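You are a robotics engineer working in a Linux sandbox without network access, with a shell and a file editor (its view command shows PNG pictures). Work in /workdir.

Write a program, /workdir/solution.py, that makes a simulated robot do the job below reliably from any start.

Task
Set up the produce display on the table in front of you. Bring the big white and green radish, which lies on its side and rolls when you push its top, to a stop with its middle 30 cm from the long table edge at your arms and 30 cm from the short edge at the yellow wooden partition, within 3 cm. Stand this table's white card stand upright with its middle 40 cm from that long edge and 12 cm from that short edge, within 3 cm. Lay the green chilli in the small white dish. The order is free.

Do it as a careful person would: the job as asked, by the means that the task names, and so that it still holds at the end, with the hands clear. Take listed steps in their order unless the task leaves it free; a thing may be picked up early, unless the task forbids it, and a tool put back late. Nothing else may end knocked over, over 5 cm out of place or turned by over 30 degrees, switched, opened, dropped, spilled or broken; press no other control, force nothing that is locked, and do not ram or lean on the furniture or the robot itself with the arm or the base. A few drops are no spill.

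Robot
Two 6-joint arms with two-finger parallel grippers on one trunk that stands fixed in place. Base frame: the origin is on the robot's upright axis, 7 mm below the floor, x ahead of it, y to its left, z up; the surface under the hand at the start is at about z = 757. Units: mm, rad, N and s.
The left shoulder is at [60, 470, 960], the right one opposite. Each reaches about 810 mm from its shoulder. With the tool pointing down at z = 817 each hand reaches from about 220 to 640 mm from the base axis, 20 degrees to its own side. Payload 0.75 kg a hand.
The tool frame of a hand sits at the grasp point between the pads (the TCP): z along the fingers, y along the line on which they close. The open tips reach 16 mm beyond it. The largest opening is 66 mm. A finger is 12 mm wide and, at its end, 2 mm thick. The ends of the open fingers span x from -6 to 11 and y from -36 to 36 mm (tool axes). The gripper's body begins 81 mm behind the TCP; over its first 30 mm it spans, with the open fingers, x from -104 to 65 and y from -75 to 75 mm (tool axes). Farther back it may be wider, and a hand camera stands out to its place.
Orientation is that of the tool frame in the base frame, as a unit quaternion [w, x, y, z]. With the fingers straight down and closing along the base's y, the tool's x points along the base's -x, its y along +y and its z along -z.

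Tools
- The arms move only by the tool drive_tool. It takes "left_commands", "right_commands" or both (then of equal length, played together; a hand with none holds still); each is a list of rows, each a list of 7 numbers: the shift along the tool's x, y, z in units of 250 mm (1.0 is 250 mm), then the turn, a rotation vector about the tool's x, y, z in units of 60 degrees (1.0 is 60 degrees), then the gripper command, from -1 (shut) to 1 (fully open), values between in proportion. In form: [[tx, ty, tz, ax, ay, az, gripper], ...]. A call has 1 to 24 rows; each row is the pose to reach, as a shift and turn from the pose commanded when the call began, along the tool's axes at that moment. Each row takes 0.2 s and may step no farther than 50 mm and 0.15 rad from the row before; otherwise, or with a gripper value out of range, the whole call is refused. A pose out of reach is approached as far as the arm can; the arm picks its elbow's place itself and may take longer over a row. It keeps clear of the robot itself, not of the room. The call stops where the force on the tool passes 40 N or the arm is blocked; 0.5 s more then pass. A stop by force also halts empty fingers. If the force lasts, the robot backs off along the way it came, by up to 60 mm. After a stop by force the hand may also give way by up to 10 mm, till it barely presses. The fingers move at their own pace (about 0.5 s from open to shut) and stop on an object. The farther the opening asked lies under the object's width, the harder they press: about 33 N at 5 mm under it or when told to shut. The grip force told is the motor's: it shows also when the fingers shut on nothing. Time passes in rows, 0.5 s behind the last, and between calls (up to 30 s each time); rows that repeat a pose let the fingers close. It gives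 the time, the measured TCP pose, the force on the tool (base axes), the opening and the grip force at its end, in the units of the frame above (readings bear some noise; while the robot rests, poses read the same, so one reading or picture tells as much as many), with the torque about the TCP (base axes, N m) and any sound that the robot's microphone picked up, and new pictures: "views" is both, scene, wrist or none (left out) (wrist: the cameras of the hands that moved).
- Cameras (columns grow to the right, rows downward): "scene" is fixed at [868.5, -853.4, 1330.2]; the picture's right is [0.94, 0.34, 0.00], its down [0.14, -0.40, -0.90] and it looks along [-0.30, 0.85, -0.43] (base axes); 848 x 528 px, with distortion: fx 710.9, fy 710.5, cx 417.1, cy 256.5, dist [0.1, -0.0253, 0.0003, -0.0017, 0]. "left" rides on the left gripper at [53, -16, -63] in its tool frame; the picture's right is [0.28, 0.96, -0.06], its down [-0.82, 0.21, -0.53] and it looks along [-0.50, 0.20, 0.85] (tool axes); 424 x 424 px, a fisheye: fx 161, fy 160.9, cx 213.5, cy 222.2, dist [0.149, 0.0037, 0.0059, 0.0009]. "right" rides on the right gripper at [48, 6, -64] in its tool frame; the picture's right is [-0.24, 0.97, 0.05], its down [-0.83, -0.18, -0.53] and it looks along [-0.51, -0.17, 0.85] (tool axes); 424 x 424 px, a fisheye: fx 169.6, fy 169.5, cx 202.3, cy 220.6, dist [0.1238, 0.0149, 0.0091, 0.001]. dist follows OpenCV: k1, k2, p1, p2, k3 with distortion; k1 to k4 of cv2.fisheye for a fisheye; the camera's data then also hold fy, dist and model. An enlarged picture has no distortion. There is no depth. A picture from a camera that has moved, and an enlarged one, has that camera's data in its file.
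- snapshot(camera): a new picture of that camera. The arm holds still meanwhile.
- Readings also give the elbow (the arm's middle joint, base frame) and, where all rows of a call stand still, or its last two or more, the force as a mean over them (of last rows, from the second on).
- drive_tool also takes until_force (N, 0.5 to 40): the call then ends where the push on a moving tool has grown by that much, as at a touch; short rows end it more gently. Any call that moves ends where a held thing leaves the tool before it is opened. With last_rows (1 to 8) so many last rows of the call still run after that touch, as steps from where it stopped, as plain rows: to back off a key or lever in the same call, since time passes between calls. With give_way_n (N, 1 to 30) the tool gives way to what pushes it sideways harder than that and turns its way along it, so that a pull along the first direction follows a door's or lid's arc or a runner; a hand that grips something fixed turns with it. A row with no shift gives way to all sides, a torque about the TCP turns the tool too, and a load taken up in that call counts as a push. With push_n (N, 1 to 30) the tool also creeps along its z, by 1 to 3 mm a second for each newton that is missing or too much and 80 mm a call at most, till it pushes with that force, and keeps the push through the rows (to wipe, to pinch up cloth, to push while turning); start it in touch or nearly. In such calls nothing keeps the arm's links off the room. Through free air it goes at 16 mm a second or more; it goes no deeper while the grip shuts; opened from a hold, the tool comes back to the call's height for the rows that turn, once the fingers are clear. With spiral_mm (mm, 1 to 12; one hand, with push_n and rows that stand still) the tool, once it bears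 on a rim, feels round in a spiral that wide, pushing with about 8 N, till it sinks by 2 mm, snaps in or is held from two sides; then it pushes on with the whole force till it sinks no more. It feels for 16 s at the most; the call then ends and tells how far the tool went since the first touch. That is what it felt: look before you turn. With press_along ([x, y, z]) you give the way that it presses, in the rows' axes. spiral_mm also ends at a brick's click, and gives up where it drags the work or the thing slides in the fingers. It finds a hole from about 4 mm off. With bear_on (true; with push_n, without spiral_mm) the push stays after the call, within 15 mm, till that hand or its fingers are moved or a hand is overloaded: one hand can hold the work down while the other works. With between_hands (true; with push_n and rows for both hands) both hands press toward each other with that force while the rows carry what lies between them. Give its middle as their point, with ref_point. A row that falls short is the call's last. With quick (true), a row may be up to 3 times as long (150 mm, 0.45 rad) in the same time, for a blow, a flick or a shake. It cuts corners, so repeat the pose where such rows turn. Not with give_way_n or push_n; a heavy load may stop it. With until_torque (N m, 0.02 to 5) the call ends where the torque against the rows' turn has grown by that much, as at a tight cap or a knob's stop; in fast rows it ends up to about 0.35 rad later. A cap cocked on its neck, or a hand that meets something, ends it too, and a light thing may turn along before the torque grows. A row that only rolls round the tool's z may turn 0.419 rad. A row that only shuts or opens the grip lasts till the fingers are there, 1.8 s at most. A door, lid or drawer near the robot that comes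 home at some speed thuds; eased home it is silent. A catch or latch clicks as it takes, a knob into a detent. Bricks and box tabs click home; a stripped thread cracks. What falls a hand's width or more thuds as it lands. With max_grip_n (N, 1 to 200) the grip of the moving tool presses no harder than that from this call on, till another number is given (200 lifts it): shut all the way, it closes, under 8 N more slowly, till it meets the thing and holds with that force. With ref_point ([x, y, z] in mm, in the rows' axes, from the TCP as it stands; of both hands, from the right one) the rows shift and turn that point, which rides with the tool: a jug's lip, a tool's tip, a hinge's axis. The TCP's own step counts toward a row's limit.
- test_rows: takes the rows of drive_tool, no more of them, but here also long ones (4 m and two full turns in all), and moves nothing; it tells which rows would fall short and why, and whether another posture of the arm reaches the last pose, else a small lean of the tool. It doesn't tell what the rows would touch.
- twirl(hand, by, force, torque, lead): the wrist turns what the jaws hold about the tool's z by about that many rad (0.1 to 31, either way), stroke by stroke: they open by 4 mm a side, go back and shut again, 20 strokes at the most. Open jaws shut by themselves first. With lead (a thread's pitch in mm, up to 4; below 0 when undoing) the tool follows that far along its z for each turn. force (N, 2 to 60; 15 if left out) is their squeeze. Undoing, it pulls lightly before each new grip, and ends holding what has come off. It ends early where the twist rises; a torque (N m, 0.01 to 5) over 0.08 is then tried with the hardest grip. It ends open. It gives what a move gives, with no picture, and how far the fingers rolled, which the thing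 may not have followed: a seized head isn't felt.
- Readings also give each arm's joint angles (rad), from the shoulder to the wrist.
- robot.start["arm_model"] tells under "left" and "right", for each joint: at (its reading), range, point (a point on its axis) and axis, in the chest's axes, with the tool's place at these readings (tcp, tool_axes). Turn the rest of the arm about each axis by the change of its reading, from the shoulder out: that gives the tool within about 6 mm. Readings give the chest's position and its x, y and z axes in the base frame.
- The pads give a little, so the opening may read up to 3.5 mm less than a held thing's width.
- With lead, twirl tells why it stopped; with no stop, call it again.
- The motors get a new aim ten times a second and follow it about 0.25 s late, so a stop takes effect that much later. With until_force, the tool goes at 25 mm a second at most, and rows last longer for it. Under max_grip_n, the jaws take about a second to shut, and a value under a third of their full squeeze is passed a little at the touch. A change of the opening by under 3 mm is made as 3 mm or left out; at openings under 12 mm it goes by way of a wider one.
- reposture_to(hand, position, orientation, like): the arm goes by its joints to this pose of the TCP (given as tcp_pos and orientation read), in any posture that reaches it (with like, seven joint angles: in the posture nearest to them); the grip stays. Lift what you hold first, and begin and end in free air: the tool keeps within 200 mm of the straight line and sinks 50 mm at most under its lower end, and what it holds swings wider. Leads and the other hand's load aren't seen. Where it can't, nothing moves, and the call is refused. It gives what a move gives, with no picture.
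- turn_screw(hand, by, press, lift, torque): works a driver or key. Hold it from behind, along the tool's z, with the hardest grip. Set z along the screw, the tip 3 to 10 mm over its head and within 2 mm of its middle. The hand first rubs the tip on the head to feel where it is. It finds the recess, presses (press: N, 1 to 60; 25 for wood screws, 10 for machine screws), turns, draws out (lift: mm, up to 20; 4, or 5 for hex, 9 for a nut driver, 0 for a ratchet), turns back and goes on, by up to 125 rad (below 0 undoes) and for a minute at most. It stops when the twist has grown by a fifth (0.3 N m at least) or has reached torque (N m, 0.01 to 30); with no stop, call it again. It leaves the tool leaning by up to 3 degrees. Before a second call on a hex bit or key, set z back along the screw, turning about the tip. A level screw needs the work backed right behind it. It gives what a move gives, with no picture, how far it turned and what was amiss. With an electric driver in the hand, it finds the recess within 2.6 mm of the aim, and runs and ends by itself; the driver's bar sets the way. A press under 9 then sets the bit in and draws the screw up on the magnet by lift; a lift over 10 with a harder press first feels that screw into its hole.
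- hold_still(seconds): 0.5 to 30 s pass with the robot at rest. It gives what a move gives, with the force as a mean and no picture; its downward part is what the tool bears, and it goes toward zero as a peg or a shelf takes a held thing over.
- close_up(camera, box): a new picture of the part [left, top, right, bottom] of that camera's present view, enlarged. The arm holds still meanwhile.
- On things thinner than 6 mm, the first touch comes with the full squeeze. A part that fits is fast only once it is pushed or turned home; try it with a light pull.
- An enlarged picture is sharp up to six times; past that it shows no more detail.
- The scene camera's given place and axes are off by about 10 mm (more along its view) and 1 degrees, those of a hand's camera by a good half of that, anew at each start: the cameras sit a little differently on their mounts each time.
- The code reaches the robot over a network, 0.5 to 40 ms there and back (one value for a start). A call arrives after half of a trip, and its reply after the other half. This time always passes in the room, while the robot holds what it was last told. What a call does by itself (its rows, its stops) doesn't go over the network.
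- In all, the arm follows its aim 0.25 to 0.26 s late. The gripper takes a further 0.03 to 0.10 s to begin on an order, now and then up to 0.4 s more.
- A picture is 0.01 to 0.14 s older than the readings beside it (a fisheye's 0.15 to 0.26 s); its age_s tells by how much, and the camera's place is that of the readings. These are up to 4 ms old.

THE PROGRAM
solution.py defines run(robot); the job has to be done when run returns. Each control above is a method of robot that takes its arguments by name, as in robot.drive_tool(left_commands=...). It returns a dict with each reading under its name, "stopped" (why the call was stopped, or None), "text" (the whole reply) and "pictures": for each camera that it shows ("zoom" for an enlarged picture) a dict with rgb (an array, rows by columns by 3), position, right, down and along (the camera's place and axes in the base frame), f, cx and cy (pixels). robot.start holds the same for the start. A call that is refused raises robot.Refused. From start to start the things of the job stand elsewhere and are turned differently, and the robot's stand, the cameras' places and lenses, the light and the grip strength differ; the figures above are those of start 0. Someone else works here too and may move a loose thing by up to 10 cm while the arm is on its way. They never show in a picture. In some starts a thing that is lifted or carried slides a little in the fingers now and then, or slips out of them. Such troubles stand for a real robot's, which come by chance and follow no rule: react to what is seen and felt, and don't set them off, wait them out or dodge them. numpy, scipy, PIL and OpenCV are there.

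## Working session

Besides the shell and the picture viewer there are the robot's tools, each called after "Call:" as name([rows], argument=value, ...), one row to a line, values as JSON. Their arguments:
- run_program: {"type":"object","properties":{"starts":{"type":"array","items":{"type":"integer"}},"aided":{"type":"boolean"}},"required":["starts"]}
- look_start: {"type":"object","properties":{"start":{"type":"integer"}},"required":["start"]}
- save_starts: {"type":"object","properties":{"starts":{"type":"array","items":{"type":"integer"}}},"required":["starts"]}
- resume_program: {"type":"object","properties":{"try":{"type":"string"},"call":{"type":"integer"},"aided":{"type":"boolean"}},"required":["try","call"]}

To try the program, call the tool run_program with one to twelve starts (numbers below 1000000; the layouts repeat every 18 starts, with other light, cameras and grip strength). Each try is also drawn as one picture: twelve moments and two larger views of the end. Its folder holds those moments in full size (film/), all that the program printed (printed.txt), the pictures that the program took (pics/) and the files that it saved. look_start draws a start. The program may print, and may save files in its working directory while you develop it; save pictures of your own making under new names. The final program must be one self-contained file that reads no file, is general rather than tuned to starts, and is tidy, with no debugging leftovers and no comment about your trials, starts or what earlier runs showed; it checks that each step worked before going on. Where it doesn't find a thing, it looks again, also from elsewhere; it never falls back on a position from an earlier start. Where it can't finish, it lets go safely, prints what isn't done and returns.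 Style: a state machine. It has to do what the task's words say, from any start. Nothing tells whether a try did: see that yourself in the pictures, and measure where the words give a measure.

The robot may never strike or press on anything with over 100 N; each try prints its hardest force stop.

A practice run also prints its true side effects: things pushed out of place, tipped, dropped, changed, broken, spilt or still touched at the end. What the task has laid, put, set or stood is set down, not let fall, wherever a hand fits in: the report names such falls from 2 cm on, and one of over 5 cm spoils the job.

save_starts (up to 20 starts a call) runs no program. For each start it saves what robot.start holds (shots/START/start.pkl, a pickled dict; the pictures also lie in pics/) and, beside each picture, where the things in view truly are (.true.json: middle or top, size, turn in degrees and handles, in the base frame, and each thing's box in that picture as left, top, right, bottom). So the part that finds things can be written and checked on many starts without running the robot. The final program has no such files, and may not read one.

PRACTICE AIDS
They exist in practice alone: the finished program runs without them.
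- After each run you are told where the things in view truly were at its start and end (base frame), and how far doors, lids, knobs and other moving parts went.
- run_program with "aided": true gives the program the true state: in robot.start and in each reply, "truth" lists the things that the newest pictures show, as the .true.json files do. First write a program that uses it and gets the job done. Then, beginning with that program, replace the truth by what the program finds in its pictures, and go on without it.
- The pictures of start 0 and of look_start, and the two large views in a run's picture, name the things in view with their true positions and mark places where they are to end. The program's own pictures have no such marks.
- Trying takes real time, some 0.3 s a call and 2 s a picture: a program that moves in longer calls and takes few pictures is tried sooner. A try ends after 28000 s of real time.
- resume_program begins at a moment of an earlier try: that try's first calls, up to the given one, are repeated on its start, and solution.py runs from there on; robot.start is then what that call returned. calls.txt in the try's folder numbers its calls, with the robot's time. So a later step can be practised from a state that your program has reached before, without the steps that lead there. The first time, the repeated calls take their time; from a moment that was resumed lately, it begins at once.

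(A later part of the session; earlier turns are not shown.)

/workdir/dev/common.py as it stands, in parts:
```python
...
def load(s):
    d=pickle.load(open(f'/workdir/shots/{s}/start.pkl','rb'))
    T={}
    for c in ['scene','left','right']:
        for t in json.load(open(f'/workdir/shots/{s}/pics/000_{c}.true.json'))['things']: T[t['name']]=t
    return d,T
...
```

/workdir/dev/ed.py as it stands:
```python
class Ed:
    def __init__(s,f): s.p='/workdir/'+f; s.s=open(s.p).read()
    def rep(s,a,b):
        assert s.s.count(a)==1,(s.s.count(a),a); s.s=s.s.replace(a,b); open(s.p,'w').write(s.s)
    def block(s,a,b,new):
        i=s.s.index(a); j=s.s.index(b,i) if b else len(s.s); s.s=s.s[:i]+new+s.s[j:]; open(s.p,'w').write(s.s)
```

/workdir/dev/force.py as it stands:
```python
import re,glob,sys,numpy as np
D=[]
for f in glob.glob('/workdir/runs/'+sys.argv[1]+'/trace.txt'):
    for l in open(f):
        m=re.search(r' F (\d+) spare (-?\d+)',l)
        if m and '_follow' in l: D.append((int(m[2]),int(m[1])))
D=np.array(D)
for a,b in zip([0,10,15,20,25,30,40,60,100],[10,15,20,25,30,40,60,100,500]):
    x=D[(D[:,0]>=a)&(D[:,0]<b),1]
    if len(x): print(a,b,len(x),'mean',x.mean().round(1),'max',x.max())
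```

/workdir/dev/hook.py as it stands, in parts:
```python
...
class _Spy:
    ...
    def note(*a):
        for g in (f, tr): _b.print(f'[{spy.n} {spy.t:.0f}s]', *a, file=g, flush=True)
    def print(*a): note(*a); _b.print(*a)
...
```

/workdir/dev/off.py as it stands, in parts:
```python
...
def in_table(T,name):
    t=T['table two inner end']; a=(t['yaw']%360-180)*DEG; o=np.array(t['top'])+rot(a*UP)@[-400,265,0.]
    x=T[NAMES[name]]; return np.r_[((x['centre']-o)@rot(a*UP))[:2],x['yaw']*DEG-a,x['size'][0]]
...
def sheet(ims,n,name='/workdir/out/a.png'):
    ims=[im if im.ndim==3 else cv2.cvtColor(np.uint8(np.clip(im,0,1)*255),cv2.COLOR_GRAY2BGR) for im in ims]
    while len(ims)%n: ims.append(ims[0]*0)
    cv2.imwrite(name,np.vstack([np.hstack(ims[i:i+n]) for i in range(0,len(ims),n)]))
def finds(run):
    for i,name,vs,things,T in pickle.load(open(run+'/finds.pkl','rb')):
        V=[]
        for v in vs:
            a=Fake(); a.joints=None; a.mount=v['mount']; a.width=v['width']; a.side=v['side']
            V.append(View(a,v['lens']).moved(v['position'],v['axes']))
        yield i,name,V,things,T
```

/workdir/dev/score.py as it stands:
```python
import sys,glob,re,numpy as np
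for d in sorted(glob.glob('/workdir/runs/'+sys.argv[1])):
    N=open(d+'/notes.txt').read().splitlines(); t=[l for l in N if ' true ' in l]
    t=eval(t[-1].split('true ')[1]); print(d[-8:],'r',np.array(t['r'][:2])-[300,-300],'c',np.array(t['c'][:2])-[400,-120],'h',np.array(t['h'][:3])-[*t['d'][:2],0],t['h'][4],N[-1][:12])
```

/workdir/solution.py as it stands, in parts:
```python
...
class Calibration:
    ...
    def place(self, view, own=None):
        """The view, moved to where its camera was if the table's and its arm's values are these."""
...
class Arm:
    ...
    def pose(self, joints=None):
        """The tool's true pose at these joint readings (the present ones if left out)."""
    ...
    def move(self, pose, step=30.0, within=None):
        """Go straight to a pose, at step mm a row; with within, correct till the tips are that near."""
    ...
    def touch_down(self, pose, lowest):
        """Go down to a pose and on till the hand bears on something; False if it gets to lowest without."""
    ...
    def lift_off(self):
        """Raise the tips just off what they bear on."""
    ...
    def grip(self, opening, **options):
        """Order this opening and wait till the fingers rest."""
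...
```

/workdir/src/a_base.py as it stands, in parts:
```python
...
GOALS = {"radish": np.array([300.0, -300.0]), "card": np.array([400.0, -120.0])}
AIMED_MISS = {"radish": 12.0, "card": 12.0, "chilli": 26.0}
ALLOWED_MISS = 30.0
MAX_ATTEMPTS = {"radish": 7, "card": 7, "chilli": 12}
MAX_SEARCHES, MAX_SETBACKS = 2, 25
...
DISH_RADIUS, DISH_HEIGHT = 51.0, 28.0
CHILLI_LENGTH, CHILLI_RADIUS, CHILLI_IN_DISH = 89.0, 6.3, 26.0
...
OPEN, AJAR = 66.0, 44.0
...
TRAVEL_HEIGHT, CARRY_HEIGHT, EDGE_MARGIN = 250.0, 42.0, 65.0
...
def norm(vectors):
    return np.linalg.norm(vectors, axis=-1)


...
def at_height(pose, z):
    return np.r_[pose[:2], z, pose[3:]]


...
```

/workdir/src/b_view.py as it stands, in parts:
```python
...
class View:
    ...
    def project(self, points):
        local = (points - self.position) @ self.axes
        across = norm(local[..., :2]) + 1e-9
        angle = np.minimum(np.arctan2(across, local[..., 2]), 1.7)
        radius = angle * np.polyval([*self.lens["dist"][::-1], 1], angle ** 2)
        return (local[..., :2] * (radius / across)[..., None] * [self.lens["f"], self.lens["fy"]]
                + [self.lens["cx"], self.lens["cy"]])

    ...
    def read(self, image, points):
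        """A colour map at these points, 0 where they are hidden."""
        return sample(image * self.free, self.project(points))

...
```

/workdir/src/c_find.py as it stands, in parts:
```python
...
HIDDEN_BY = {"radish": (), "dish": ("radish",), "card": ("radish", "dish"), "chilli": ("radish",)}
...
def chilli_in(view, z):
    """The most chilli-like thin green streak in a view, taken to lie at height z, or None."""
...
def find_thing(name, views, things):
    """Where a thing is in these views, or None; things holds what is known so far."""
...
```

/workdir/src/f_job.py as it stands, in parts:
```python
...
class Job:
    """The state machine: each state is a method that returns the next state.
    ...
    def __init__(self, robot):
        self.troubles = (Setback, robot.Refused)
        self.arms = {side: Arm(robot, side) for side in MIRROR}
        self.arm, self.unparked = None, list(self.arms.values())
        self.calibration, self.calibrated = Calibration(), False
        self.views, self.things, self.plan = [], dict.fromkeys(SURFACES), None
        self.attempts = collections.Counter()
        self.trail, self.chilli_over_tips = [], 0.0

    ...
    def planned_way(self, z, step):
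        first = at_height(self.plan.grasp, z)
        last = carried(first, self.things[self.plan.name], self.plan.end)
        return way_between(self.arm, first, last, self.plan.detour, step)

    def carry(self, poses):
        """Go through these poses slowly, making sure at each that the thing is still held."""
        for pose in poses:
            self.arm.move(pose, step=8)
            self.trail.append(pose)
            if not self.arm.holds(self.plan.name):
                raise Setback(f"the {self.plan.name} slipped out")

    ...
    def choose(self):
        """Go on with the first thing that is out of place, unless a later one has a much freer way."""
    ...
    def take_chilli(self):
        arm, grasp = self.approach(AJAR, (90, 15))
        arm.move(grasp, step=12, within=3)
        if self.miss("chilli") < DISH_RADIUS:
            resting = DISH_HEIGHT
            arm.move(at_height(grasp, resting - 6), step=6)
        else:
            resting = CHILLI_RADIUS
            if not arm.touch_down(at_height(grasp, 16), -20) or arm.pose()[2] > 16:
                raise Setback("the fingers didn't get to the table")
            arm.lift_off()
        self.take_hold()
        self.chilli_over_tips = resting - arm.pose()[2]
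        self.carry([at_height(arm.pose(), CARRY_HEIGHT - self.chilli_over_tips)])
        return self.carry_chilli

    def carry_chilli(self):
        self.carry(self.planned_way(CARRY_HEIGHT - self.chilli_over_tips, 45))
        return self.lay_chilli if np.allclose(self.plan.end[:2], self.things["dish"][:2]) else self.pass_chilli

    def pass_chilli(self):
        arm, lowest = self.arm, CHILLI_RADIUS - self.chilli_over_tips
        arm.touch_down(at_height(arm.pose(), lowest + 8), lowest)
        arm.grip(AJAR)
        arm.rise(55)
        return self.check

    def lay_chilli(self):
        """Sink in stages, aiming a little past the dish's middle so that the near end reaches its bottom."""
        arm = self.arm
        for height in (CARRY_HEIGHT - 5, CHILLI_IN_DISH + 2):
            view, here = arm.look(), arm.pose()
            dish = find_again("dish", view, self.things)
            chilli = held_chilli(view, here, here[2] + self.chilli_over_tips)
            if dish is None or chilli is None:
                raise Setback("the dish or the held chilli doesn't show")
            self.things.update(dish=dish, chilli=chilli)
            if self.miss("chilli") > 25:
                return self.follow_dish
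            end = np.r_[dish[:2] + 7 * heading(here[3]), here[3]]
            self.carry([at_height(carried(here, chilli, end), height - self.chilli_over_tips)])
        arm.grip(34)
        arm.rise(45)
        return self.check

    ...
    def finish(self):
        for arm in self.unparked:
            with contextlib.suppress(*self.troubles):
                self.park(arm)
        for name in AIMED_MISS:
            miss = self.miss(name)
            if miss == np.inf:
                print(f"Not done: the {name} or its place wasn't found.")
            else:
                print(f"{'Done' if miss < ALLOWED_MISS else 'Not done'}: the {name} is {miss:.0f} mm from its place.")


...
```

Call:
run_program(starts=[10990,54,55,58,59,61,62,63,65,67,70,71], aided=true)

```text
start 10990: the program ran to its end; ended at 327 s after 202 calls; force stops 0; side effects: none; picture: runs/021_start10990/film.png
truly, at the start (base frame, mm): radish middle [452.0, 30.0, 787.0], turned 2.0 degrees; table two inner end top [622.0, 138.0, 745.0], turned -178.0 degrees; card stand middle [594.0, 320.0, 834.0], turned 8.0 degrees; green chilli middle [416.0, -162.0, 751.0], turned -46.0 degrees; side dish middle [313.0, 184.0, 759.0], turned -161.0 degrees
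truly, at the end (base frame, mm): radish middle [526.0, 104.0, 787.0], turned 2.0 degrees; table two inner end top [622.0, 138.0, 745.0], turned -178.0 degrees; card stand middle [626.0, 285.0, 834.0], turned 6.0 degrees; green chilli middle [301.0, 185.0, 771.0], turned -2.0 degrees; side dish middle [314.0, 184.0, 759.0], turned -161.0 degrees
Done: the radish is 4 mm from its place.
Done: the card is 3 mm from its place.
Done: the chilli is 19 mm from its place.

start 54: the program ran to its end; ended at 332 s after 196 calls; force stops 1, the hardest at 40 N; side effects: none; picture: runs/021_start54/film.png
truly, at the start (base frame, mm): radish middle [486.0, 0.0, 797.0], turned 0.0 degrees; table two inner end top [653.0, 70.0, 757.0], turned -180.0 degrees; card stand middle [701.0, 283.0, 849.0], turned 6.0 degrees; green chilli middle [334.0, -313.0, 763.0], turned -4.0 degrees; side dish middle [360.0, 193.0, 770.0], turned 143.0 degrees; tissue box middle [760.0, -719.0, 805.0], turned 16.0 degrees
truly, at the end (base frame, mm): radish middle [557.0, 42.0, 797.0], turned -2.0 degrees; table two inner end top [653.0, 70.0, 757.0], turned -180.0 degrees; card stand middle [664.0, 216.0, 849.0], turned 5.0 degrees; green chilli middle [347.0, 194.0, 782.0], turned -3.0 degrees; side dish middle [360.0, 194.0, 770.0], turned 143.0 degrees
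Setback in pass_chilli: stopped in row 1 (right hand): the force on the tool passed its limit at 40 N (the readings are from after the stop); the commanded pose is now the measured one
Done: the radish is 6 mm from its place.
Done: the card is 7 mm from its place.
Done: the chilli is 19 mm from its place.

start 55: the program ran to its end; ended at 394 s after 217 calls; force stops 0; side effects: none; picture: runs/021_start55/film.png
truly, at the start (base frame, mm): radish middle [422.0, 65.0, 787.0], turned 7.0 degrees; table two inner end top [677.0, 112.0, 746.0], turned -177.0 degrees; card stand middle [687.0, 321.0, 839.0], turned 9.0 degrees; green chilli middle [417.0, -266.0, 752.0], turned 62.0 degrees; side dish middle [348.0, 199.0, 760.0], turned 151.0 degrees
truly, at the end (base frame, mm): radish middle [578.0, 81.0, 787.0], turned 6.0 degrees; table two inner end top [677.0, 112.0, 746.0], turned -177.0 degrees; card stand middle [675.0, 259.0, 839.0], turned 8.0 degrees; green chilli middle [378.0, 192.0, 772.0], turned -3.0 degrees; side dish middle [389.0, 190.0, 760.0], turned 148.0 degrees
Done: the radish is 9 mm from its place.
Done: the card is 3 mm from its place.
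Done: the chilli is 21 mm from its place.

start 58: the program ran to its end; ended at 314 s after 183 calls; force stops 0; side effects: none; picture: runs/021_start58/film.png
truly, at the start (base frame, mm): radish middle [430.0, 4.0, 797.0], turned 1.0 degrees; table two inner end top [637.0, 64.0, 756.0], turned -179.0 degrees; card stand middle [644.0, 256.0, 849.0], turned 7.0 degrees; green chilli middle [310.0, -161.0, 763.0], turned 122.0 degrees; side dish middle [378.0, 214.0, 770.0], turned 63.0 degrees
truly, at the end (base frame, mm): radish middle [537.0, 33.0, 797.0], turned -1.0 degrees; table two inner end top [637.0, 64.0, 756.0], turned -179.0 degrees; card stand middle [642.0, 214.0, 849.0], turned 6.0 degrees; green chilli middle [390.0, 212.0, 781.0], turned 177.0 degrees; side dish middle [378.0, 214.0, 770.0], turned 63.0 degrees
Done: the radish is 10 mm from its place.
Done: the card is 1 mm from its place.
Done: the chilli is 15 mm from its place.

start 59: the program ran to its end; ended at 257 s after 147 calls; force stops 0; side effects: none; picture: runs/021_start59/film.png
truly, at the start (base frame, mm): radish middle [492.0, -41.0, 799.0], turned -5.0 degrees; table two inner end top [641.0, 32.0, 754.0], turned 175.0 degrees; card stand middle [689.0, 251.0, 847.0], turned 1.0 degrees; green chilli middle [332.0, -141.0, 761.0], turned 54.0 degrees; side dish middle [332.0, 82.0, 769.0], turned 106.0 degrees; tissue box middle [672.0, -764.0, 803.0], turned 11.0 degrees; grill cover middle [600.0, -431.0, 764.0], turned 175.0 degrees
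truly, at the end (base frame, mm): radish middle [545.0, 13.0, 799.0], turned -6.0 degrees; table two inner end top [641.0, 32.0, 754.0], turned 175.0 degrees; card stand middle [665.0, 178.0, 847.0], turned 0.0 degrees; green chilli middle [338.0, 91.0, 781.0], turned 59.0 degrees; side dish middle [332.0, 82.0, 769.0], turned 106.0 degrees
Done: the radish is 5 mm from its place.
Done: the card is 6 mm from its place.
Done: the chilli is 10 mm from its place.

start 61: the program ran to its end; ended at 309 s after 187 calls; force stops 0; side effects: none; picture: runs/021_start61/film.png
truly, at the start (base frame, mm): radish middle [392.0, -77.0, 799.0], turned 10.0 degrees; table two inner end top [562.0, 87.0, 753.0], turned -176.0 degrees; card stand middle [669.0, 272.0, 846.0], turned 23.0 degrees; green chilli middle [329.0, -183.0, 759.0], turned 41.0 degrees; side dish middle [315.0, 227.0, 767.0], turned -56.0 degrees; grill cover middle [593.0, -377.0, 763.0], turned -176.0 degrees
truly, at the end (base frame, mm): radish middle [466.0, 45.0, 799.0], turned 15.0 degrees; table two inner end top [562.0, 87.0, 753.0], turned -176.0 degrees; card stand middle [564.0, 235.0, 846.0], turned 22.0 degrees; green chilli middle [326.0, 225.0, 778.0], turned -3.0 degrees; side dish middle [315.0, 227.0, 767.0], turned -56.0 degrees; laminated card middle [452.0, 653.0, 754.0], turned -1.0 degrees
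Done: the radish is 11 mm from its place.
Done: the card is 4 mm from its place.
Done: the chilli is 10 mm from its place.

start 62: the program ran to its end; ended at 321 s after 199 calls; force stops 0; side effects: none; picture: runs/021_start62/film.png
truly, at the start (base frame, mm): radish middle [469.0, -60.0, 794.0], turned 13.0 degrees; table two inner end top [659.0, 120.0, 753.0], turned 179.0 degrees; card stand middle [730.0, 257.0, 839.0], turned 5.0 degrees; green chilli middle [409.0, -220.0, 759.0], turned -132.0 degrees; side dish middle [334.0, 225.0, 766.0], turned 110.0 degrees
truly, at the end (base frame, mm): radish middle [558.0, 91.0, 794.0], turned 17.0 degrees; table two inner end top [659.0, 120.0, 753.0], turned 179.0 degrees; card stand middle [672.0, 269.0, 839.0], turned 3.0 degrees; green chilli middle [347.0, 226.0, 778.0], turned 176.0 degrees; side dish middle [334.0, 225.0, 766.0], turned 110.0 degrees
Done: the radish is 8 mm from its place.
Done: the card is 4 mm from its place.
Done: the chilli is 19 mm from its place.

start 63: the program ran to its end; ended at 335 s after 202 calls; force stops 0; side effects: none; picture: runs/021_start63/film.png
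truly, at the start (base frame, mm): radish middle [413.0, -21.0, 797.0], turned 14.0 degrees; table two inner end top [676.0, 139.0, 750.0], turned -175.0 degrees; card stand middle [628.0, 353.0, 839.0], turned 15.0 degrees; green chilli middle [402.0, -247.0, 756.0], turned 19.0 degrees; side dish middle [333.0, 205.0, 764.0], turned -62.0 degrees
truly, at the end (base frame, mm): radish middle [583.0, 99.0, 797.0], turned 14.0 degrees; table two inner end top [676.0, 139.0, 750.0], turned -175.0 degrees; card stand middle [675.0, 286.0, 839.0], turned 14.0 degrees; green chilli middle [346.0, 204.0, 775.0], turned 4.0 degrees; side dish middle [333.0, 205.0, 764.0], turned -62.0 degrees
Done: the radish is 4 mm from its place.
Done: the card is 5 mm from its place.
Done: the chilli is 12 mm from its place.

start 65: the program ran to its end; ended at 314 s after 185 calls; force stops 0; side effects: none; picture: runs/021_start65/film.png
truly, at the start (base frame, mm): radish middle [365.0, -58.0, 798.0], turned 7.0 degrees; table two inner end top [636.0, 76.0, 753.0], turned 177.0 degrees; card stand middle [698.0, 244.0, 842.0], turned 3.0 degrees; green chilli middle [484.0, -171.0, 759.0], turned 156.0 degrees; side dish middle [343.0, 124.0, 767.0], turned 136.0 degrees
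truly, at the end (base frame, mm): radish middle [535.0, 51.0, 798.0], turned 7.0 degrees; table two inner end top [636.0, 76.0, 753.0], turned 177.0 degrees; card stand middle [652.0, 224.0, 842.0], turned 2.0 degrees; green chilli middle [359.0, 125.0, 779.0], turned 178.0 degrees; side dish middle [343.0, 125.0, 767.0], turned 136.0 degrees
Done: the radish is 7 mm from its place.
Done: the card is 0 mm from its place.
Done: the chilli is 20 mm from its place.

start 67: the program ran to its end; ended at 237 s after 134 calls; force stops 0; side effects: none; picture: runs/021_start67/film.png
truly, at the start (base frame, mm): radish middle [364.0, 3.0, 799.0], turned -6.0 degrees; table two inner end top [599.0, -3.0, 756.0], turned 174.0 degrees; card stand middle [620.0, 104.0, 849.0], turned 0.0 degrees; green chilli middle [278.0, -143.0, 763.0], turned 115.0 degrees; side dish middle [323.0, 127.0, 771.0], turned 131.0 degrees
truly, at the end (base frame, mm): radish middle [499.0, -27.0, 799.0], turned -4.0 degrees; table two inner end top [599.0, -3.0, 756.0], turned 174.0 degrees; card stand middle [620.0, 145.0, 849.0], turned -1.0 degrees; green chilli middle [328.0, 116.0, 783.0], turned 114.0 degrees; side dish middle [323.0, 127.0, 771.0], turned 131.0 degrees
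Done: the radish is 4 mm from its place.
Done: the card is 2 mm from its place.
Done: the chilli is 19 mm from its place.

start 70: the program ran to its end; ended at 337 s after 200 calls; force stops 0; side effects: none; picture: runs/021_start70/film.png
truly, at the start (base frame, mm): radish middle [383.0, -11.0, 789.0], turned 2.0 degrees; table two inner end top [640.0, 94.0, 746.0], turned 178.0 degrees; card stand middle [759.0, 297.0, 836.0], turned 17.0 degrees; green chilli middle [325.0, -255.0, 753.0], turned -87.0 degrees; side dish middle [346.0, 137.0, 760.0], turned -36.0 degrees
truly, at the end (base frame, mm): radish middle [542.0, 66.0, 789.0], turned 1.0 degrees; table two inner end top [640.0, 94.0, 746.0], turned 178.0 degrees; card stand middle [653.0, 243.0, 836.0], turned 16.0 degrees; green chilli middle [357.0, 136.0, 771.0], turned 2.0 degrees; side dish middle [345.0, 137.0, 760.0], turned -36.0 degrees
Done: the radish is 4 mm from its place.
Done: the card is 1 mm from its place.
Done: the chilli is 11 mm from its place.

start 71: the program ran to its end; ended at 354 s after 214 calls; force stops 0; side effects: none; picture: runs/021_start71/film.png
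truly, at the start (base frame, mm): radish middle [388.0, 203.0, 800.0], turned -19.0 degrees; table two inner end top [693.0, 167.0, 757.0], turned 173.0 degrees; card stand middle [747.0, 314.0, 847.0], turned -1.0 degrees; green chilli middle [399.0, -105.0, 763.0], turned 22.0 degrees; side dish middle [403.0, 397.0, 771.0], turned -98.0 degrees
truly, at the end (base frame, mm): radish middle [595.0, 149.0, 800.0], turned -19.0 degrees; table two inner end top [693.0, 167.0, 757.0], turned 173.0 degrees; card stand middle [719.0, 314.0, 847.0], turned -2.0 degrees; green chilli middle [414.0, 397.0, 782.0], turned -3.0 degrees; side dish middle [403.0, 397.0, 771.0], turned -98.0 degrees
Done: the radish is 4 mm from its place.
Done: the card is 2 mm from its place.
Done: the chilli is 11 mm from its place.
```

```bash
cd /workdir && python dev/score.py '021*'; python dev/force.py '021*'; for f in runs/021*/notes.txt; do echo $f $(grep -c "> straddle" $f) $(grep -c "> take_card" $f) $(grep -c "> take_chilli" $f); done; grep -h " F 3[0-9] \| F [4-9][0-9] " runs/021*/trace.txt | cut -c1-130 | head -30
```

```text
art10990 r [3 4] c [9 2] h [-13   1  26] 14 [202 327s] c
_start54 r [4 7] c [11  1] h [-13   0  25] 14 [196 332s] c
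_start55 r [0 9] c [6 2] h [-10   3  26] 14 [217 394s] c
_start58 r [-1  6] c [8 5] h [12 -2 25] 14 [183 314s] c
_start59 r [6 8] c [11  3] h [ 5  9 27] 14 [147 257s] c
_start61 r [1 0] c [12  2] h [11 -3 25] 14 [187 309s] c
_start62 r [0 4] c [10  4] h [13  2 25] 14 [199 321s] c
_start63 r [4 3] c [12  2] h [13 -2 25] 14 [202 335s] c
_start65 r [0 5] c [8 4] h [16  0 26] 15 [185 314s] c
_start67 r [3 1] c [5 4] h [  6 -10  27] 14 [134 237s] c
_start70 r [3 4] c [8 4] h [12 -1 25] 14 [200 338s] c
_start71 r [5 5] c [8 4] h [11  1 25] 14 [214 354s] c
25 30 1 mean 26.0 max 26
30 40 3 mean 25.0 max 28
40 60 242 mean 16.5 max 30
60 100 319 mean 16.4 max 29
100 500 474 mean 12.7 max 24
runs/021_start10990/notes.txt 1 1 2
runs/021_start54/notes.txt 1 1 2
runs/021_start55/notes.txt 1 1 3
runs/021_start58/notes.txt 1 1 2
runs/021_start59/notes.txt 1 1 1
runs/021_start61/notes.txt 1 1 2
runs/021_start62/notes.txt 1 1 2
runs/021_start63/notes.txt 1 1 2
runs/021_start65/notes.txt 1 1 2
runs/021_start67/notes.txt 1 1 1
runs/021_start70/notes.txt 1 1 2
runs/021_start71/notes.txt 1 1 2
72 l move/_follow [442.  -59.  141.1] cmd [-1  0 24] Fz -1.1 w 66.1 F 30 spare 53 err [-0.9  0.7 -8.3]
77 l move/_follow [431.8 -78.6 167. ] cmd [-2 -1 27] Fz -2.4 w 5.0 F 30 spare 51 err [-0.5 -3.2  0.7] c[436, -70, 106, 6, 1]
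72 l move/_follow [ 403.5 -141.5  162. ] cmd [ 2  2 26] Fz -2.6 w 5.6 F 30 spare 57 err [-0.9 -0.8 -3.9] c[405, -138, 96, 5, 0]
```

```bash
cd /workdir && sed -n '/> take_chilli/,/> check/p' runs/021_start54/trace.txt | cut -c1-170 | sed -n 8,48p; echo; sed -n '/> pass_chilli/,$p' runs/021_start55/trace.txt | grep -v "lift_off\|pictures/\|> check\|> search\|> choose" | grep -v "touch_dow.*spare [0-9]*$" | cut -c1-200 | head -70
```

```text
110 r move/_follow [  69.4 -643.3   16.1] cmd [-5  3 -3] Fz 5.9 w 43.9 F 7 spare 285 err [ 0.4 -0.9  0.1]
111 r touch_dow/nudge [  69.2 -643.4   12.8] cmd [-5  3 -3] Fz 5.5 w 43.9 F 8 spare 286
112 r touch_dow/nudge [  69.2 -643.5    9.7] cmd [-5  3 -2] Fz 5.6 w 43.9 F 7 spare 287
113 r touch_dow/nudge [  68.5 -643.5    6.5] cmd [-5  3 -2] Fz 5.8 w 43.9 F 6 spare 288
114 r touch_dow/nudge [  68.9 -643.     3.5] cmd [-5  2 -2] Fz 6.8 w 43.9 F 8 spare 287
115 r touch_dow/nudge [  69.2 -643.1    0.4] cmd [-5  2 -2] Fz 6.5 w 43.9 F 7 spare 287
116 r touch_dow/nudge [  69.4 -642.9   -0.3] cmd [-5  2 -4] Fz 15.3 w 44.3 F 16 spare 288
117 r lift_off/ease [  69.8 -643.7   -0.3] cmd [-1  3  0] Fz 3.9 w 44.3 F 6 spare 287
118 r lift_off/nudge [  69.8 -643.8   -0.3] cmd [-1  3  2] Fz -0.6 w 44.3 F 4 spare 288
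119 r lift_off/nudge [  69.6 -644.1   -0.3] cmd [-1  3  3] Fz -1.4 w 44.3 F 3 spare 287
120 r lift_off/nudge [  68.8 -645.8   -0.2] cmd [0 5 4] Fz -4.3 w 44.1 F 5 spare 287
121 r lift_off/nudge [  67.9 -646.7   -0.2] cmd [0 6 6] Fz -6.1 w 44.1 F 6 spare 287
122 r lift_off/nudge [  66.4 -647.3    0.2] cmd [2 6 7] Fz -8.4 w 43.9 F 10 spare 288
123 r lift_off/nudge [  65.8 -648.1    0.1] cmd [3 7 9] Fz -9.2 w 43.9 F 10 spare 287
124 r lift_off/nudge [  65.3 -648.3    0.6] cmd [ 3  7 10] Fz -10.6 w 43.9 F 11 spare 287
125 r take_hold/grip [  65.7 -648.1    1.5] cmd [3 7 9] Fz -3.4 w 13.1 F 6 spare 288 h[81, -652, 6, -4, 1]
126 r take_hold/grip [  65.7 -648.1    1.5] cmd [3 7 9] Fz -3.6 w 13.1 F 5 spare 288
127 r move/_follow [  65.3 -649.1   36.3] cmd [ 5  9 11] Fz -11.0 w 13.1 F 11 spare 284 err [-0.3 -1.1 -0.9] h[80, -652, 40, -5, 1]
[127 212s] > carry_chilli
128 r move/_follow [  71.6 -597.6   37.4] cmd [0 6 1] Fz 2.0 w 13.1 F 14 spare 256 err [-0.2  0.4  0.2] h[86, -601, 41, -4, 1]
129 r move/_follow [  75.  -554.5   35.7] cmd [0 6 3] Fz 2.1 w 13.1 F 14 spare 227 err [ 0.3 -0.9 -1.5] h[89, -558, 39, -3, 1]
130 r move/_follow [  77.7 -510.2   37.5] cmd [-1  7  3] Fz 2.5 w 13.1 F 15 spare 195 err [ 0.1 -0.9  0.3] h[91, -514, 41, -3, 0]
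131 r move/_follow [  80.4 -465.7   35.8] cmd [-1  7  4] Fz 2.3 w 13.1 F 17 spare 161 err [-0.1 -0.8 -1.4] h[94, -469, 39, -3, 0]
132 r move/_follow [  82.8 -420.8   35.3] cmd [-2  8  6] Fz 2.1 w 13.1 F 19 spare 126 err [-0.5 -0.2 -1.9] h[96, -424, 38, -2, 0]
133 r move/_follow [  84.7 -376.6   36.9] cmd [-1  8  7] Fz 1.9 w 13.1 F 21 spare 89 err [-1.6 -0.3 -0.3] h[97, -380, 40, -2, 0]
134 r move/_follow [  88.5 -332.9   36. ] cmd [-2  8  9] Fz 1.6 w 13.1 F 27 spare 49 err [-0.6 -1.1 -1.2] h[101, -336, 39, -1, 0]
[134 226s] > pass_chilli
135 r move/_follow [  87.2 -334.2    5.4] cmd [-3  4  5] Fz 5.8 w 13.1 F 9 spare 51 err [-1.4 -1.2 -4.1] h[99, -337, 8, -1, 1]
136 r touch_dow/nudge [  87.2 -334.1    3.1] cmd [-3  4  4] Fz 4.6 w 13.1 F 7 spare 51 h[99, -337, 6, -1, 1]
137 r touch_dow/nudge [  87.5 -333.6    2.8] cmd [-4  4  2] Fz 7.6 w 13.1 F 8 spare 51 h[100, -337, 6, -1, 1]
138 r touch_dow/nudge [  87.7 -333.3    2.6] cmd [-4  3 -1] Fz 8.4 w 13.1 F 9 spare 51 h[100, -336, 6, -1, 0]
139 r touch_dow/nudge [  88.5 -332.3    2.7] cmd [-5  2 -4] Fz 11.9 w 13.3 F 12 spare 51 h[100, -335, 6, -1, 0]
140 r pass_chil/grip [  88.7 -335.9    1.1] cmd [-5  6 -3] Fz -0.6 w 39.1 F 2 spare 52 h[101, -335, 6, -1, 0] stopped: stopped in row 1 (right hand): the force on the too
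[140 231s] Setback in pass_chilli: stopped in row 1 (right hand): the force on the tool passed its limit at 40 N (the readings are from after the stop); the commanded pos
[140 231s] > let_go
141 r let_go/ease [  86.3 -332.6    2. ] cmd [1 1 6] Fz -2.9 w 44.3 F 14 spare 52
142 r let_go/grip [  86.2 -332.4    2.1] cmd [1 1 6] Fz -2.3 w 44.3 F 14 spare 52
143 r move/_follow [  85.1 -327.5   61.6] cmd [ 3  3 20] Fz -8.9 w 44.3 F 9 spare 46 err [-1.1  4.9 -0.5]
[143 235s] > check
[153 255s] > take_chilli
154 l move/_follow [  91.5 -234.3  273.4] cmd [-5 -4 -1] Fz -9.2 w 43.0 F 22 spare 73 err [36.8 40.5 23.4]

[128 218s] > pass_chilli
129 r move/_follow [  67.4 -375.5    7. ] cmd [ -3  -2 -10] Fz 5.0 w 13.9 F 7 spare 56 err [-1.5 -1.7 -1.9] h[75, -369, 14, -5, 1]
130 r touch_dow/nudge [  66.4 -376.4    2.4] cmd [-2 -1 -8] Fz 4.2 w 13.9 F 10 spare 56 h[75, -370, 10, -5, 0]
131 r touch_dow/nudge [  66.5 -376.6   -0.8] cmd [-2 -1 -8] Fz 5.3 w 13.9 F 8 spare 56 h[74, -371, 7, -5, 0]
132 r pass_chil/grip [  66.5 -376.8   -1.1] cmd [-2  0 -8] Fz 4.9 w 43.9 F 12 spare 56 h[75, -371, 6, -5, 0]
133 r move/_follow [  66.5 -376.5   54.6] cmd [ 3  5 18] Fz -8.0 w 43.9 F 8 spare 51 err [-0.1  0.3  0.7]
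134 r move/_follow [  31.  -425.9  253.6] cmd [ 1  0 13] Fz -7.9 w 66.0 F 8 spare 54 err [-1.3 -0.1  3.6]
135 r move/_follow [ 103.6 -538.2  329.3] cmd [-1 -1 13] Fz -8.7 w 66.0 F 9 spare 63 err [-0.2  0.  -0.7]
137 r move/_follow [ 198.8 -356.2  301. ] cmd [ 1  3 -4] Fz -4.3 w 66.0 F 23 spare 51 err [1.9 1.3 1. ]
139 r move/_follow [ -29.6 -869.   339.5] cmd [-2  1  3] Fz 5.6 w 66.0 F 12 spare 200 err [-2.7 -1.3 -0.5]
140 l move/_follow [ 123.1 -178.7  331.7] cmd [ 2 -1 -2] Fz -9.7 w 66.0 F 19 spare 75 err [-2.4  1.1  1.7]
142 l move/_follow [262.7 -53.  296.5] cmd [0 3 0] Fz 5.5 w 66.0 F 9 spare 123 err [ 2.4 -3.1 -3.5]
[143 243s]     {'ra': [293, -295, 3, 102], 'di': [70, -167, 1, 109], 'ca': [401, -123, 5, 103], 'ch': [65, -373, -5, 100]}
[143 243s]     true {'r': [300, -291, 41, 3, 0], 'c': [406, -118, 93, 5, 0], 'h': [75, -371, 6, -5, 0], 'd': [76, -161, 14, 148, 0]}
[143 243s]     chilli left cost 19 yaw 175 pitch 0 roll 0 detour 0 [0. 0.] [  69.6 -167.3]
[143 243s] > take_chilli
144 l move/_follow [  86.  -263.9  265.3] cmd [-1 -2 -1] Fz -4.8 w 43.2 F 15 spare 82 err [49.4 56.  15.3]
145 l move/_follow [  41.2 -317.5  255.8] cmd [-2 -2 -1] Fz -5.1 w 43.2 F 17 spare 53 err [4.6 2.3 5.8]
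146 l move/_follow [  66.1 -372.9  131.4] cmd [-2 -3  0] Fz -1.9 w 43.2 F 23 spare 37 err [ 0.8 -0.3 -0.6]
147 l look/picture [  66.1 -372.9  131.4] cmd [-2 -3  0] Fz -0.8 w 43.2 F 22 spare 37
148 l move/_follow [  72.8 -380.9   62.2] cmd [-2  1 -6] Fz 5.3 w 43.2 F 7 spare 42 err [ 0.9 -2.7  5.2]
149 l look/picture [  72.8 -380.9   62.2] cmd [-2  1 -6] Fz 4.5 w 43.2 F 7 spare 42
150 l move/_follow [  72.2 -379.2   40.2] cmd [-2  2 -4] Fz 5.3 w 43.2 F 7 spare 44 err [ 0.2 -0.5 -1.8]
151 l move/_follow [  72.2 -378.    16.2] cmd [-2  2 -4] Fz 4.4 w 43.2 F 7 spare 45 err [0.2 0.7 0.2]
164 l take_hold/grip [  74.8 -376.5    3.1] cmd [-2  0  3] Fz 1.6 w 14.1 F 12 spare 45 h[75, -369, 7, -5, 0]
165 l take_hold/grip [  74.8 -376.5    3.1] cmd [-2  0  3] Fz 2.2 w 14.1 F 11 spare 45
166 l move/_follow [  69.8 -368.9   16.7] cmd [ 3 -8 24] Fz -7.7 w 14.1 F 8 spare 43 err [ -5.    7.6 -22.1] h[70, -362, 20, -5, 2]
[166 276s] > carry_chilli
167 l move/_follow [  73.8 -337.2   38.7] cmd [ 1 -4 19] Fz -6.0 w 14.1 F 23 spare 81 err [ 0.9  0.5 -0.1] h[74, -330, 42, -5, 1]
168 l move/_follow [  74.1 -297.1   41.6] cmd [ 1 -3 15] Fz -5.6 w 14.1 F 22 spare 113 err [ 0.3 -0.4  2.7] h[75, -290, 45, -5, 1]
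169 l move/_follow [  75.1 -256.2   39.7] cmd [ 1 -2 13] Fz -5.2 w 14.1 F 18 spare 146 err [ 0.5 -0.6  0.8] h[76, -249, 43, -5, 1]
170 l move/_follow [  75.1 -214.2   39.9] cmd [ 1 -3 11] Fz -5.3 w 14.1 F 17 spare 178 err [-0.3  0.3  1. ] h[78, -207, 43, -5, 1]
171 l move/_follow [  76.8 -174.6   40.4] cmd [ 1 -1  9] Fz -6.5 w 14.1 F 16 spare 207 err [ 0.5 -1.1  1.5] h[80, -167, 44, -5, 1]
[171 286s] > lay_chilli
172 l look/picture [  76.8 -174.6   40.4] cmd [ 1 -1  9] Fz -6.4 w 14.1 F 17 spare 207
173 l move/_follow [  62.1 -163.    34. ] cmd [-1 -3  8] Fz -6.3 w 14.1 F 16 spare 227 err [1.2 1.  0.1] h[65, -156, 37, -5, 1]
174 l look/picture [  62.1 -163.    34. ] cmd [-1 -3  8] Fz -6.0 w 14.1 F 15 spare 227
175 l move/_follow [  63.3 -165.7   30.3] cmd [-5  2 -7] Fz 6.3 w 14.1 F 7 spare 227 err [ 0.9 -1.6  5.4] h[66, -158, 34, -5, 3] d[76, -161, 15, 148, 0]
176 l lay_chill/grip [  63.2 -165.8   30.3] cmd [-5  2 -7] Fz 0.1 w 34.0 F 1 spare 227 h[59, -159, 27, -6, 15] d[76, -161, 14, 148, 0]
177 l move/_follow [  61.4 -163.4   73.7] cmd [ 2 -5 11] Fz -9.2 w 34.0 F 9 spare 224 err [-1.8  2.4 -1.6]
[177 294s]     {'ra': [293, -295, 3, 102], 'di': [74, -169, 2, 107], 'ca': [401, -123, 5, 103], 'ch': [66, -167, -184, 100]}
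[177 294s]     true {'r': [300, -291, 41, 3, 0], 'c': [406, -118, 93, 5, 0], 'h': [59, -159, 27, -6, 15], 'd': [76, -161, 14, 148, 0]}
178 l move/_follow [  60.2 -164.7  249.8] cmd [-1  0 12] Fz -9.0 w 66.0 F 9 spare 156 err [-1.2 -1.3 -0.2]
179 l move/_follow [ 108.2 -176.9  310.3] cmd [ 2  0 -1] Fz -9.1 w 66.0 F 18 spare 93 err [-17.3   2.9 -19.7]
180 l move/_follow [ 123.8 -181.4  328.3] cmd [ 2  1 -1] Fz -9.8 w 66.0 F 20 spare 74 err [-1.6 -1.6 -1.7]
182 l move/_follow [260.1 -49.6 297.5] cmd [ 0  2 -5] Fz 6.4 w 66.0 F 8 spare 125 err [-0.2  0.3 -2.5]
184 l move/_follow [ 21.  130.5 341.9] cmd [-3  1  1] Fz 5.5 w 66.0 F 12 spare 199 err [-2.5 -0.6  1.9]
185 r move/_follow [  97.8 -537.2  332.4] cmd [ 1  4 -5] Fz -10.8 w 66.0 F 21 spare 62 err [-5.9  1.   2.4]
187 r move/_follow [ 196.1 -355.3  300.2] cmd [ 1  5 -5] Fz -2.2 w 66.0 F 15 spare 54 err [-0.7  2.1  0.2]
[188 315s]     {'ra': [293, -295, 3, 102], 'di': [70, -167, -7, 109], 'ca': [400, -123, 4, 103], 'ch': [41, -163, -4, 100]}
[188 315s]     true {'r': [300, -291, 41, 3, 0], 'c': [406, -118, 93, 5, 0], 'h': [59, -159, 27, -6, 15], 'd': [76, -161, 14, 148, 0]}
[188 315s]     chilli left cost 19 yaw -4 pitch 0 roll 0 detour 0 [0. 0.] [  69.7 -167.3]
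[188 315s] > take_chilli
189 r move/_follow [ -28.1 -868.5  337.5] cmd [-2  2  3] Fz 2.8 w 66.0 F 10 spare 200 err [-0.3 -1.  -2.5]
190 l move/_follow [  41.8 -161.6  251.2] cmd [ 1 -3 -1] Fz -3.8 w 45.4 F 13 spare 163 err [0.7 1.1 1.2]
191 l move/_follow [  41.7 -163.1  132. ] cmd [-2  2 -4] Fz 5.9 w 45.4 F 6 spare 217 err [ 0.5 -0.3  0. ]
192 l look/picture [  41.7 -163.1  132. ] cmd [-2  2 -4] Fz 6.6 w 45.4 F 7 spare 217
193 l move/_follow [  47.5 -162.    57.5] cmd [-4  2 -5] Fz 6.6 w 45.4 F 7 spare 233 err [1.1 0.3 0.5]
194 l look/picture [  47.5 -162.    57.5] cmd [-4  2 -5] Fz 6.3 w 45.4 F 7 spare 233
195 l move/_follow [  46.2 -161.7   41.4] cmd [-2  2 -4] Fz 4.6 w 45.4 F 5 spare 236 err [-1.8  0.6 -0.6]
196 l move/_follow [  50.5 -161.    22.5] cmd [-3  2 -4] Fz 5.6 w 45.4 F 6 spare 236 err [2.5 1.3 0.5]
197 l take_hold/grip [  50.9 -159.4   20.8] cmd [-3  1 -3] Fz 3.5 w 14.2 F 4 spare 237 h[61, -153, 27, -8, 15]
198 l take_hold/grip [  50.9 -159.4   20.8] cmd [-3  1 -3] Fz 2.1 w 14.2 F 4 spare 237
199 l move/_follow [  50.  -157.9   29.5] cmd [ 3 -5 10] Fz -9.8 w 14.2 F 10 spare 235 err [-0.8  1.5 -5.3] h[60, -152, 36, -7, 15] d[76, -160, 14, 148, 0]
[199 361s] > carry_chilli
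200 l move/_follow [  75.3 -166.    33.3] cmd [ 0 -1 -2] Fz 3.5 w 14.2 F 13 spare 214 err [-1.2  0.9 -1.5] h[86, -159, 40, -7, 14] d[86, -162, 14, 147, 0]
[200 362s] > lay_chilli
201 l look/picture [  75.3 -166.    33.3] cmd [ 0 -1 -2] Fz 3.1 w 14.2 F 13 spare 214
202 l move/_follow [  86.6 -172.4   29.7] cmd [-1 -1 -2] Fz 2.9 w 14.2 F 14 spare 201 err [ 1.  -0.3 -0.1] h[97, -166, 37, -7, 12] d[100, -166, 14, 144, 0]
203 l look/picture [  86.6 -172.4   29.7] cmd [-1 -1 -2] Fz 2.4 w 14.2 F 14 spare 201
```

```bash
cd /workdir && cat > dev/t4.py <<'E'
exec(open('/workdir/dev/off.py').read())
ims=[]
for run in sorted(glob.glob('/workdir/runs/'+sys.argv[1])):
    if not os.path.exists(run+'/finds.pkl'): continue
    recs=pickle.load(open(run+'/finds.pkl','rb'))
    want=[r[0] for r in recs if r[1]=='all' and r[4] and norm(in_table(r[4],'chilli')[:2]-in_table(r[4],'dish')[:2])<50]
    for i,name,V,things,T in finds(run):
        if name!='all' or i not in want: continue
        th=dict.fromkeys(HIDDEN_BY)
        for n in ('radish','dish','chilli'): th[n]=find_thing(n,V,th)
        d=in_table(T,'chilli')-in_table(T,'dish'); m=th['chilli'][:2]-th['dish'][:2]
        print(run[-14:],i,'true',d[:2],'%.0f'%norm(d[:2]),'meas',m,'%.0f'%norm(m),'len',in_table(T,'chilli')[3],'%.0f'%(89*th['chilli'][3]))
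        v=min(V,key=lambda v:v.position[2]+2*norm(v.position[:2]-th['dish'][:2])); u=v.project(np.r_[th['dish'][:2],26]).astype(int)
        if len(ims)<16: ims+=[cv2.resize(np.ascontiguousarray(x[u[1]-35:u[1]+35,u[0]-35:u[0]+35]),(160,160),interpolation=cv2.INTER_CUBIC) for x in (v.lens['rgb'][...,::-1],v.green)]
sheet(ims,8)
E
python dev/t4.py '021*'
```

```text
021_start10990 201 true [-13.    1.5] 13 meas [-18.3   2.7] 19 len 92.0 89
ns/021_start54 195 true [-13.   0.] 13 meas [-18.6   2.5] 19 len 88.0 89
ns/021_start55 188 true [-16.9   1.9] 17 meas [-28.6   4.6] 29 len 93.0 89
ns/021_start55 216 true [-10.9   2.6] 11 meas [-20.1   4.9] 21 len 93.0 89
ns/021_start58 182 true [12.  -2.2] 12 meas [14.5 -2.7] 15 len 86.0 89
ns/021_start59 146 true [5.2 9.5] 11 meas [4.7 8.8] 10 len 93.0 89
ns/021_start61 186 true [10.8 -2.8] 11 meas [ 9.6 -1.4] 10 len 87.0 89Traceback (most recent call last):
  File "/workdir/dev/t4.py", line 14, in <module>
    if len(ims)<16: ims+=[cv2.resize(np.ascontiguousarray(x[u[1]-35:u[1]+35,u[0]-35:u[0]+35]),(160,160),interpolation=cv2.INTER_CUBIC) for x in (v.lens['rgb'][...,::-1],v.green)]
                          ~~~~~~~~~~^^^^^^^^^^^^^^^^^^^^^^^^^^^^^^^^^^^^^^^^^^^^^^^^^^^^^^^^^^^^^^^^^^^^^^^^^^^^^^^^^^^^^^^^^^^^^^^^^^
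cv2.error: OpenCV(4.12.0) /io/opencv/modules/imgproc/src/resize.cpp:4208: error: (-215:Assertion failed) !ssize.empty() in function 'resize'
```

View /workdir/out/a.png

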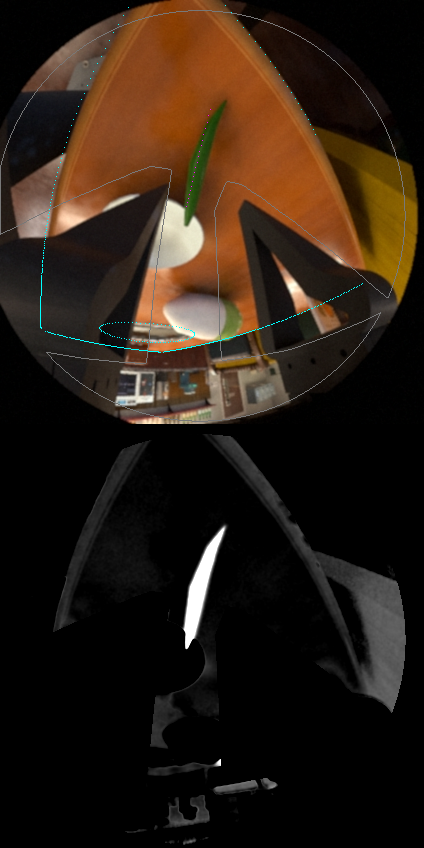

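```bash
cd /workdir && python - <<'E'
exec(open('dev/ed.py').read())
e=Ed('dev/t4.py')
e.rep("v=min(V,key","v=min([v for v in V if chilli_in(v,26) is not None],key")
e.rep("if len(ims)<16:","print('    ',[(w.position.round().astype(int).tolist(),(chilli_in(w,26)[:2]-th['dish'][:2]).round().astype(int).tolist()) for w in V if chilli_in(w,26) is not None]) if len(sys.argv)>2 else 0\n        if len(ims)<16 and u.min()>35 and u.max()<389:")
E
python dev/t4.py '021*' v
```

```text
021_start10990 201 true [-13.    1.5] 13 meas [-18.3   2.7] 19 len 92.0 89
     [([103, -215, 408], [-18, 3]), ([38, -549, 417], [-18, 6])]
ns/021_start54 195 true [-13.   0.] 13 meas [-18.6   2.5] 19 len 88.0 89
     [([76, -174, 410], [-19, 2]), ([57, -513, 413], [-20, 6])]
ns/021_start55 188 true [-16.9   1.9] 17 meas [-28.6   4.6] 29 len 93.0 89
     [([67, -180, 407], [-29, 5]), ([38, -552, 413], [-25, 10])]
ns/021_start55 216 true [-10.9   2.6] 11 meas [-20.1   4.9] 21 len 93.0 89
     [([69, -180, 406], [-20, 5]), ([40, -550, 410], [-18, 9])]
ns/021_start58 182 true [12.  -2.2] 12 meas [14.5 -2.7] 15 len 86.0 89
     [([81, -167, 409], [15, -3]), ([82, -507, 413], [19, -1]), ([158, -378, 328], [17, -1])]
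ns/021_start59 146 true [5.2 9.5] 11 meas [4.7 8.8] 10 len 93.0 89
     [([93, -505, 419], [4, 9]), ([61, -190, 400], [5, 9])]
ns/021_start61 186 true [10.8 -2.8] 11 meas [ 9.6 -1.4] 10 len 87.0 89
     [([111, -194, 408], [10, -1]), ([197, -6, 349], [617, -242]), ([179, -390, 332], [10, -1])]
ns/021_start62 198 true [13.   1.2] 13 meas [19.  -0.2] 19 len 87.0 89
     [([85, -203, 405], [19, 0]), ([43, -561, 408], [306, -114])]
ns/021_start63 201 true [12.9 -2.1] 13 meas [11.9 -0.6] 12 len 89.0 89
     [([85, -190, 407], [12, -1]), ([43, -535, 404], [12, -1])]
ns/021_start65 184 true [16.   0.8] 16 meas [20.4  0.2] 20 len 90.0 89
     [([89, -195, 406], [20, 0])]
ns/021_start67 133 true [  6.1 -10.4] 12 meas [  8.  -17.7] 19 len 92.0 89
     [([74, -174, 407], [8, -18]), ([88, -521, 411], [8, -15]), ([200, -380, 328], [10, -14])]
ns/021_start70 199 true [12.  -0.6] 12 meas [10.7 -0.1] 11 len 87.0 89
     [([86, -202, 408], [11, 0]), ([56, -539, 413], [11, 0])]
ns/021_start71 213 true [10.9  1.3] 11 meas [10.4  4.4] 11 len 88.0 89
     [([81, -224, 409], [10, 4]), ([141, -501, 324], [10, 2])]
```

View /workdir/out/a.png

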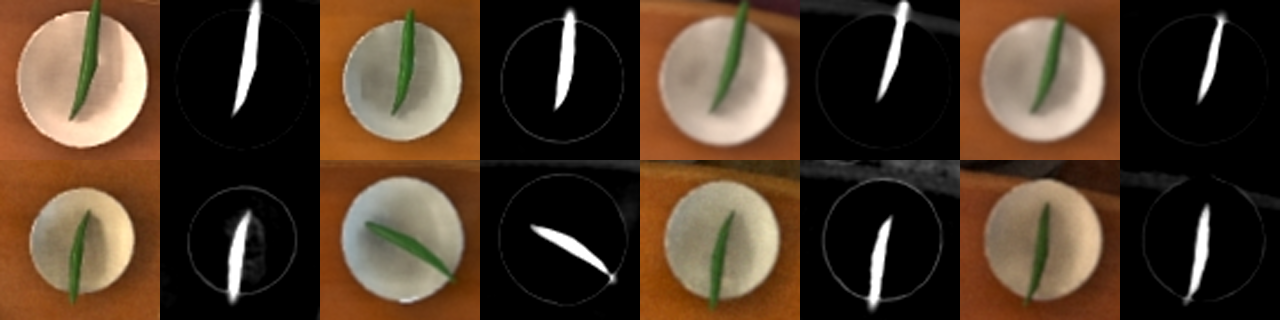

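```bash
cd /workdir && python - <<'E'
exec(open('dev/ed.py').read())
e=Ed('src/a_base.py')
e.rep('''AIMED_MISS = {"radish": 12.0, "card": 12.0, "chilli": 26.0}
ALLOWED_MISS = 30.0
''','''AIMED_MISS = {"radish": 12.0, "card": 12.0, "chilli": 32.0}
ALLOWED_MISS = {"radish": 30.0, "card": 30.0, "chilli": 32.0}
''')
e=Ed('src/f_job.py')
e.rep('''                print(f"{'Done' if miss < ALLOWED_MISS else 'Not done'}: the {name} is {miss:.0f} mm from its place.")''',
'''                print(f"{'Done' if miss <= allowed else 'Not done'}: the {name} is {miss:.0f} mm from its place.")''')
e.rep('''        for name in AIMED_MISS:
            miss = self.miss(name)''','''        for name, allowed in ALLOWED_MISS.items():
            miss = self.miss(name)''')
e.rep('self.trail, self.chilli_over_tips = [], 0.0','self.trail, self.chilli_over_tips, self.chilli_height = [], 0.0, CARRY_HEIGHT')
e.rep('def carry(self, poses):','def carry(self, poses, within=None):')
e.rep('''            self.arm.move(pose, step=8)
            self.trail''','''            self.arm.move(pose, step=8, within=within)
            self.trail''')
e.rep('''            resting = DISH_HEIGHT
''','''            # It lies aslant there, so it has to rise farther to clear the rim.
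            resting, self.chilli_height = DISH_HEIGHT, CARRY_HEIGHT + 12
''')
e.rep('''            resting = CHILLI_RADIUS
''','''            resting, self.chilli_height = CHILLI_RADIUS, CARRY_HEIGHT
''')
e.rep('self.carry([at_height(arm.pose(), CARRY_HEIGHT - self.chilli_over_tips)])','self.carry([at_height(arm.pose(), self.chilli_height - self.chilli_over_tips)], within=6)')
e.rep('self.planned_way(CARRY_HEIGHT - self.chilli_over_tips, 45)','self.planned_way(self.chilli_height - self.chilli_over_tips, 45)')
e.rep('for height in (CARRY_HEIGHT - 5, CHILLI_IN_DISH + 2):','for height in (self.chilli_height - 3, CHILLI_IN_DISH + 2):')
e.rep('''        arm, lowest = self.arm, CHILLI_RADIUS - self.chilli_over_tips
        arm.touch_down(at_height(arm.pose(), lowest + 8), lowest)
        arm.grip(AJAR)
''','''        arm, lowest = self.arm, CHILLI_RADIUS + 3 - self.chilli_over_tips
        if arm.touch_down(at_height(arm.pose(), lowest + 6), lowest):
            arm.lift_off()
        arm.grip(AJAR)
''')
E
cat > dev/fault3.py <<'E'

def _fault(note):
    """Force one re-lay from the dish."""
    n = collections.Counter(); choose = Job.choose
    def choose2(self):
        if self.miss('chilli') < 40 and not n['x']:
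            n['x'] += 1; AIMED_MISS['chilli'] = 0; note('FAULT relay')
        try: return choose(self)
        finally: AIMED_MISS['chilli'] = 32
    choose2.__name__ = 'choose'; Job.choose = choose2
E
cat src/*.py dev/hook.py dev/fault3.py > solution.py
```

```text
(no output)
```

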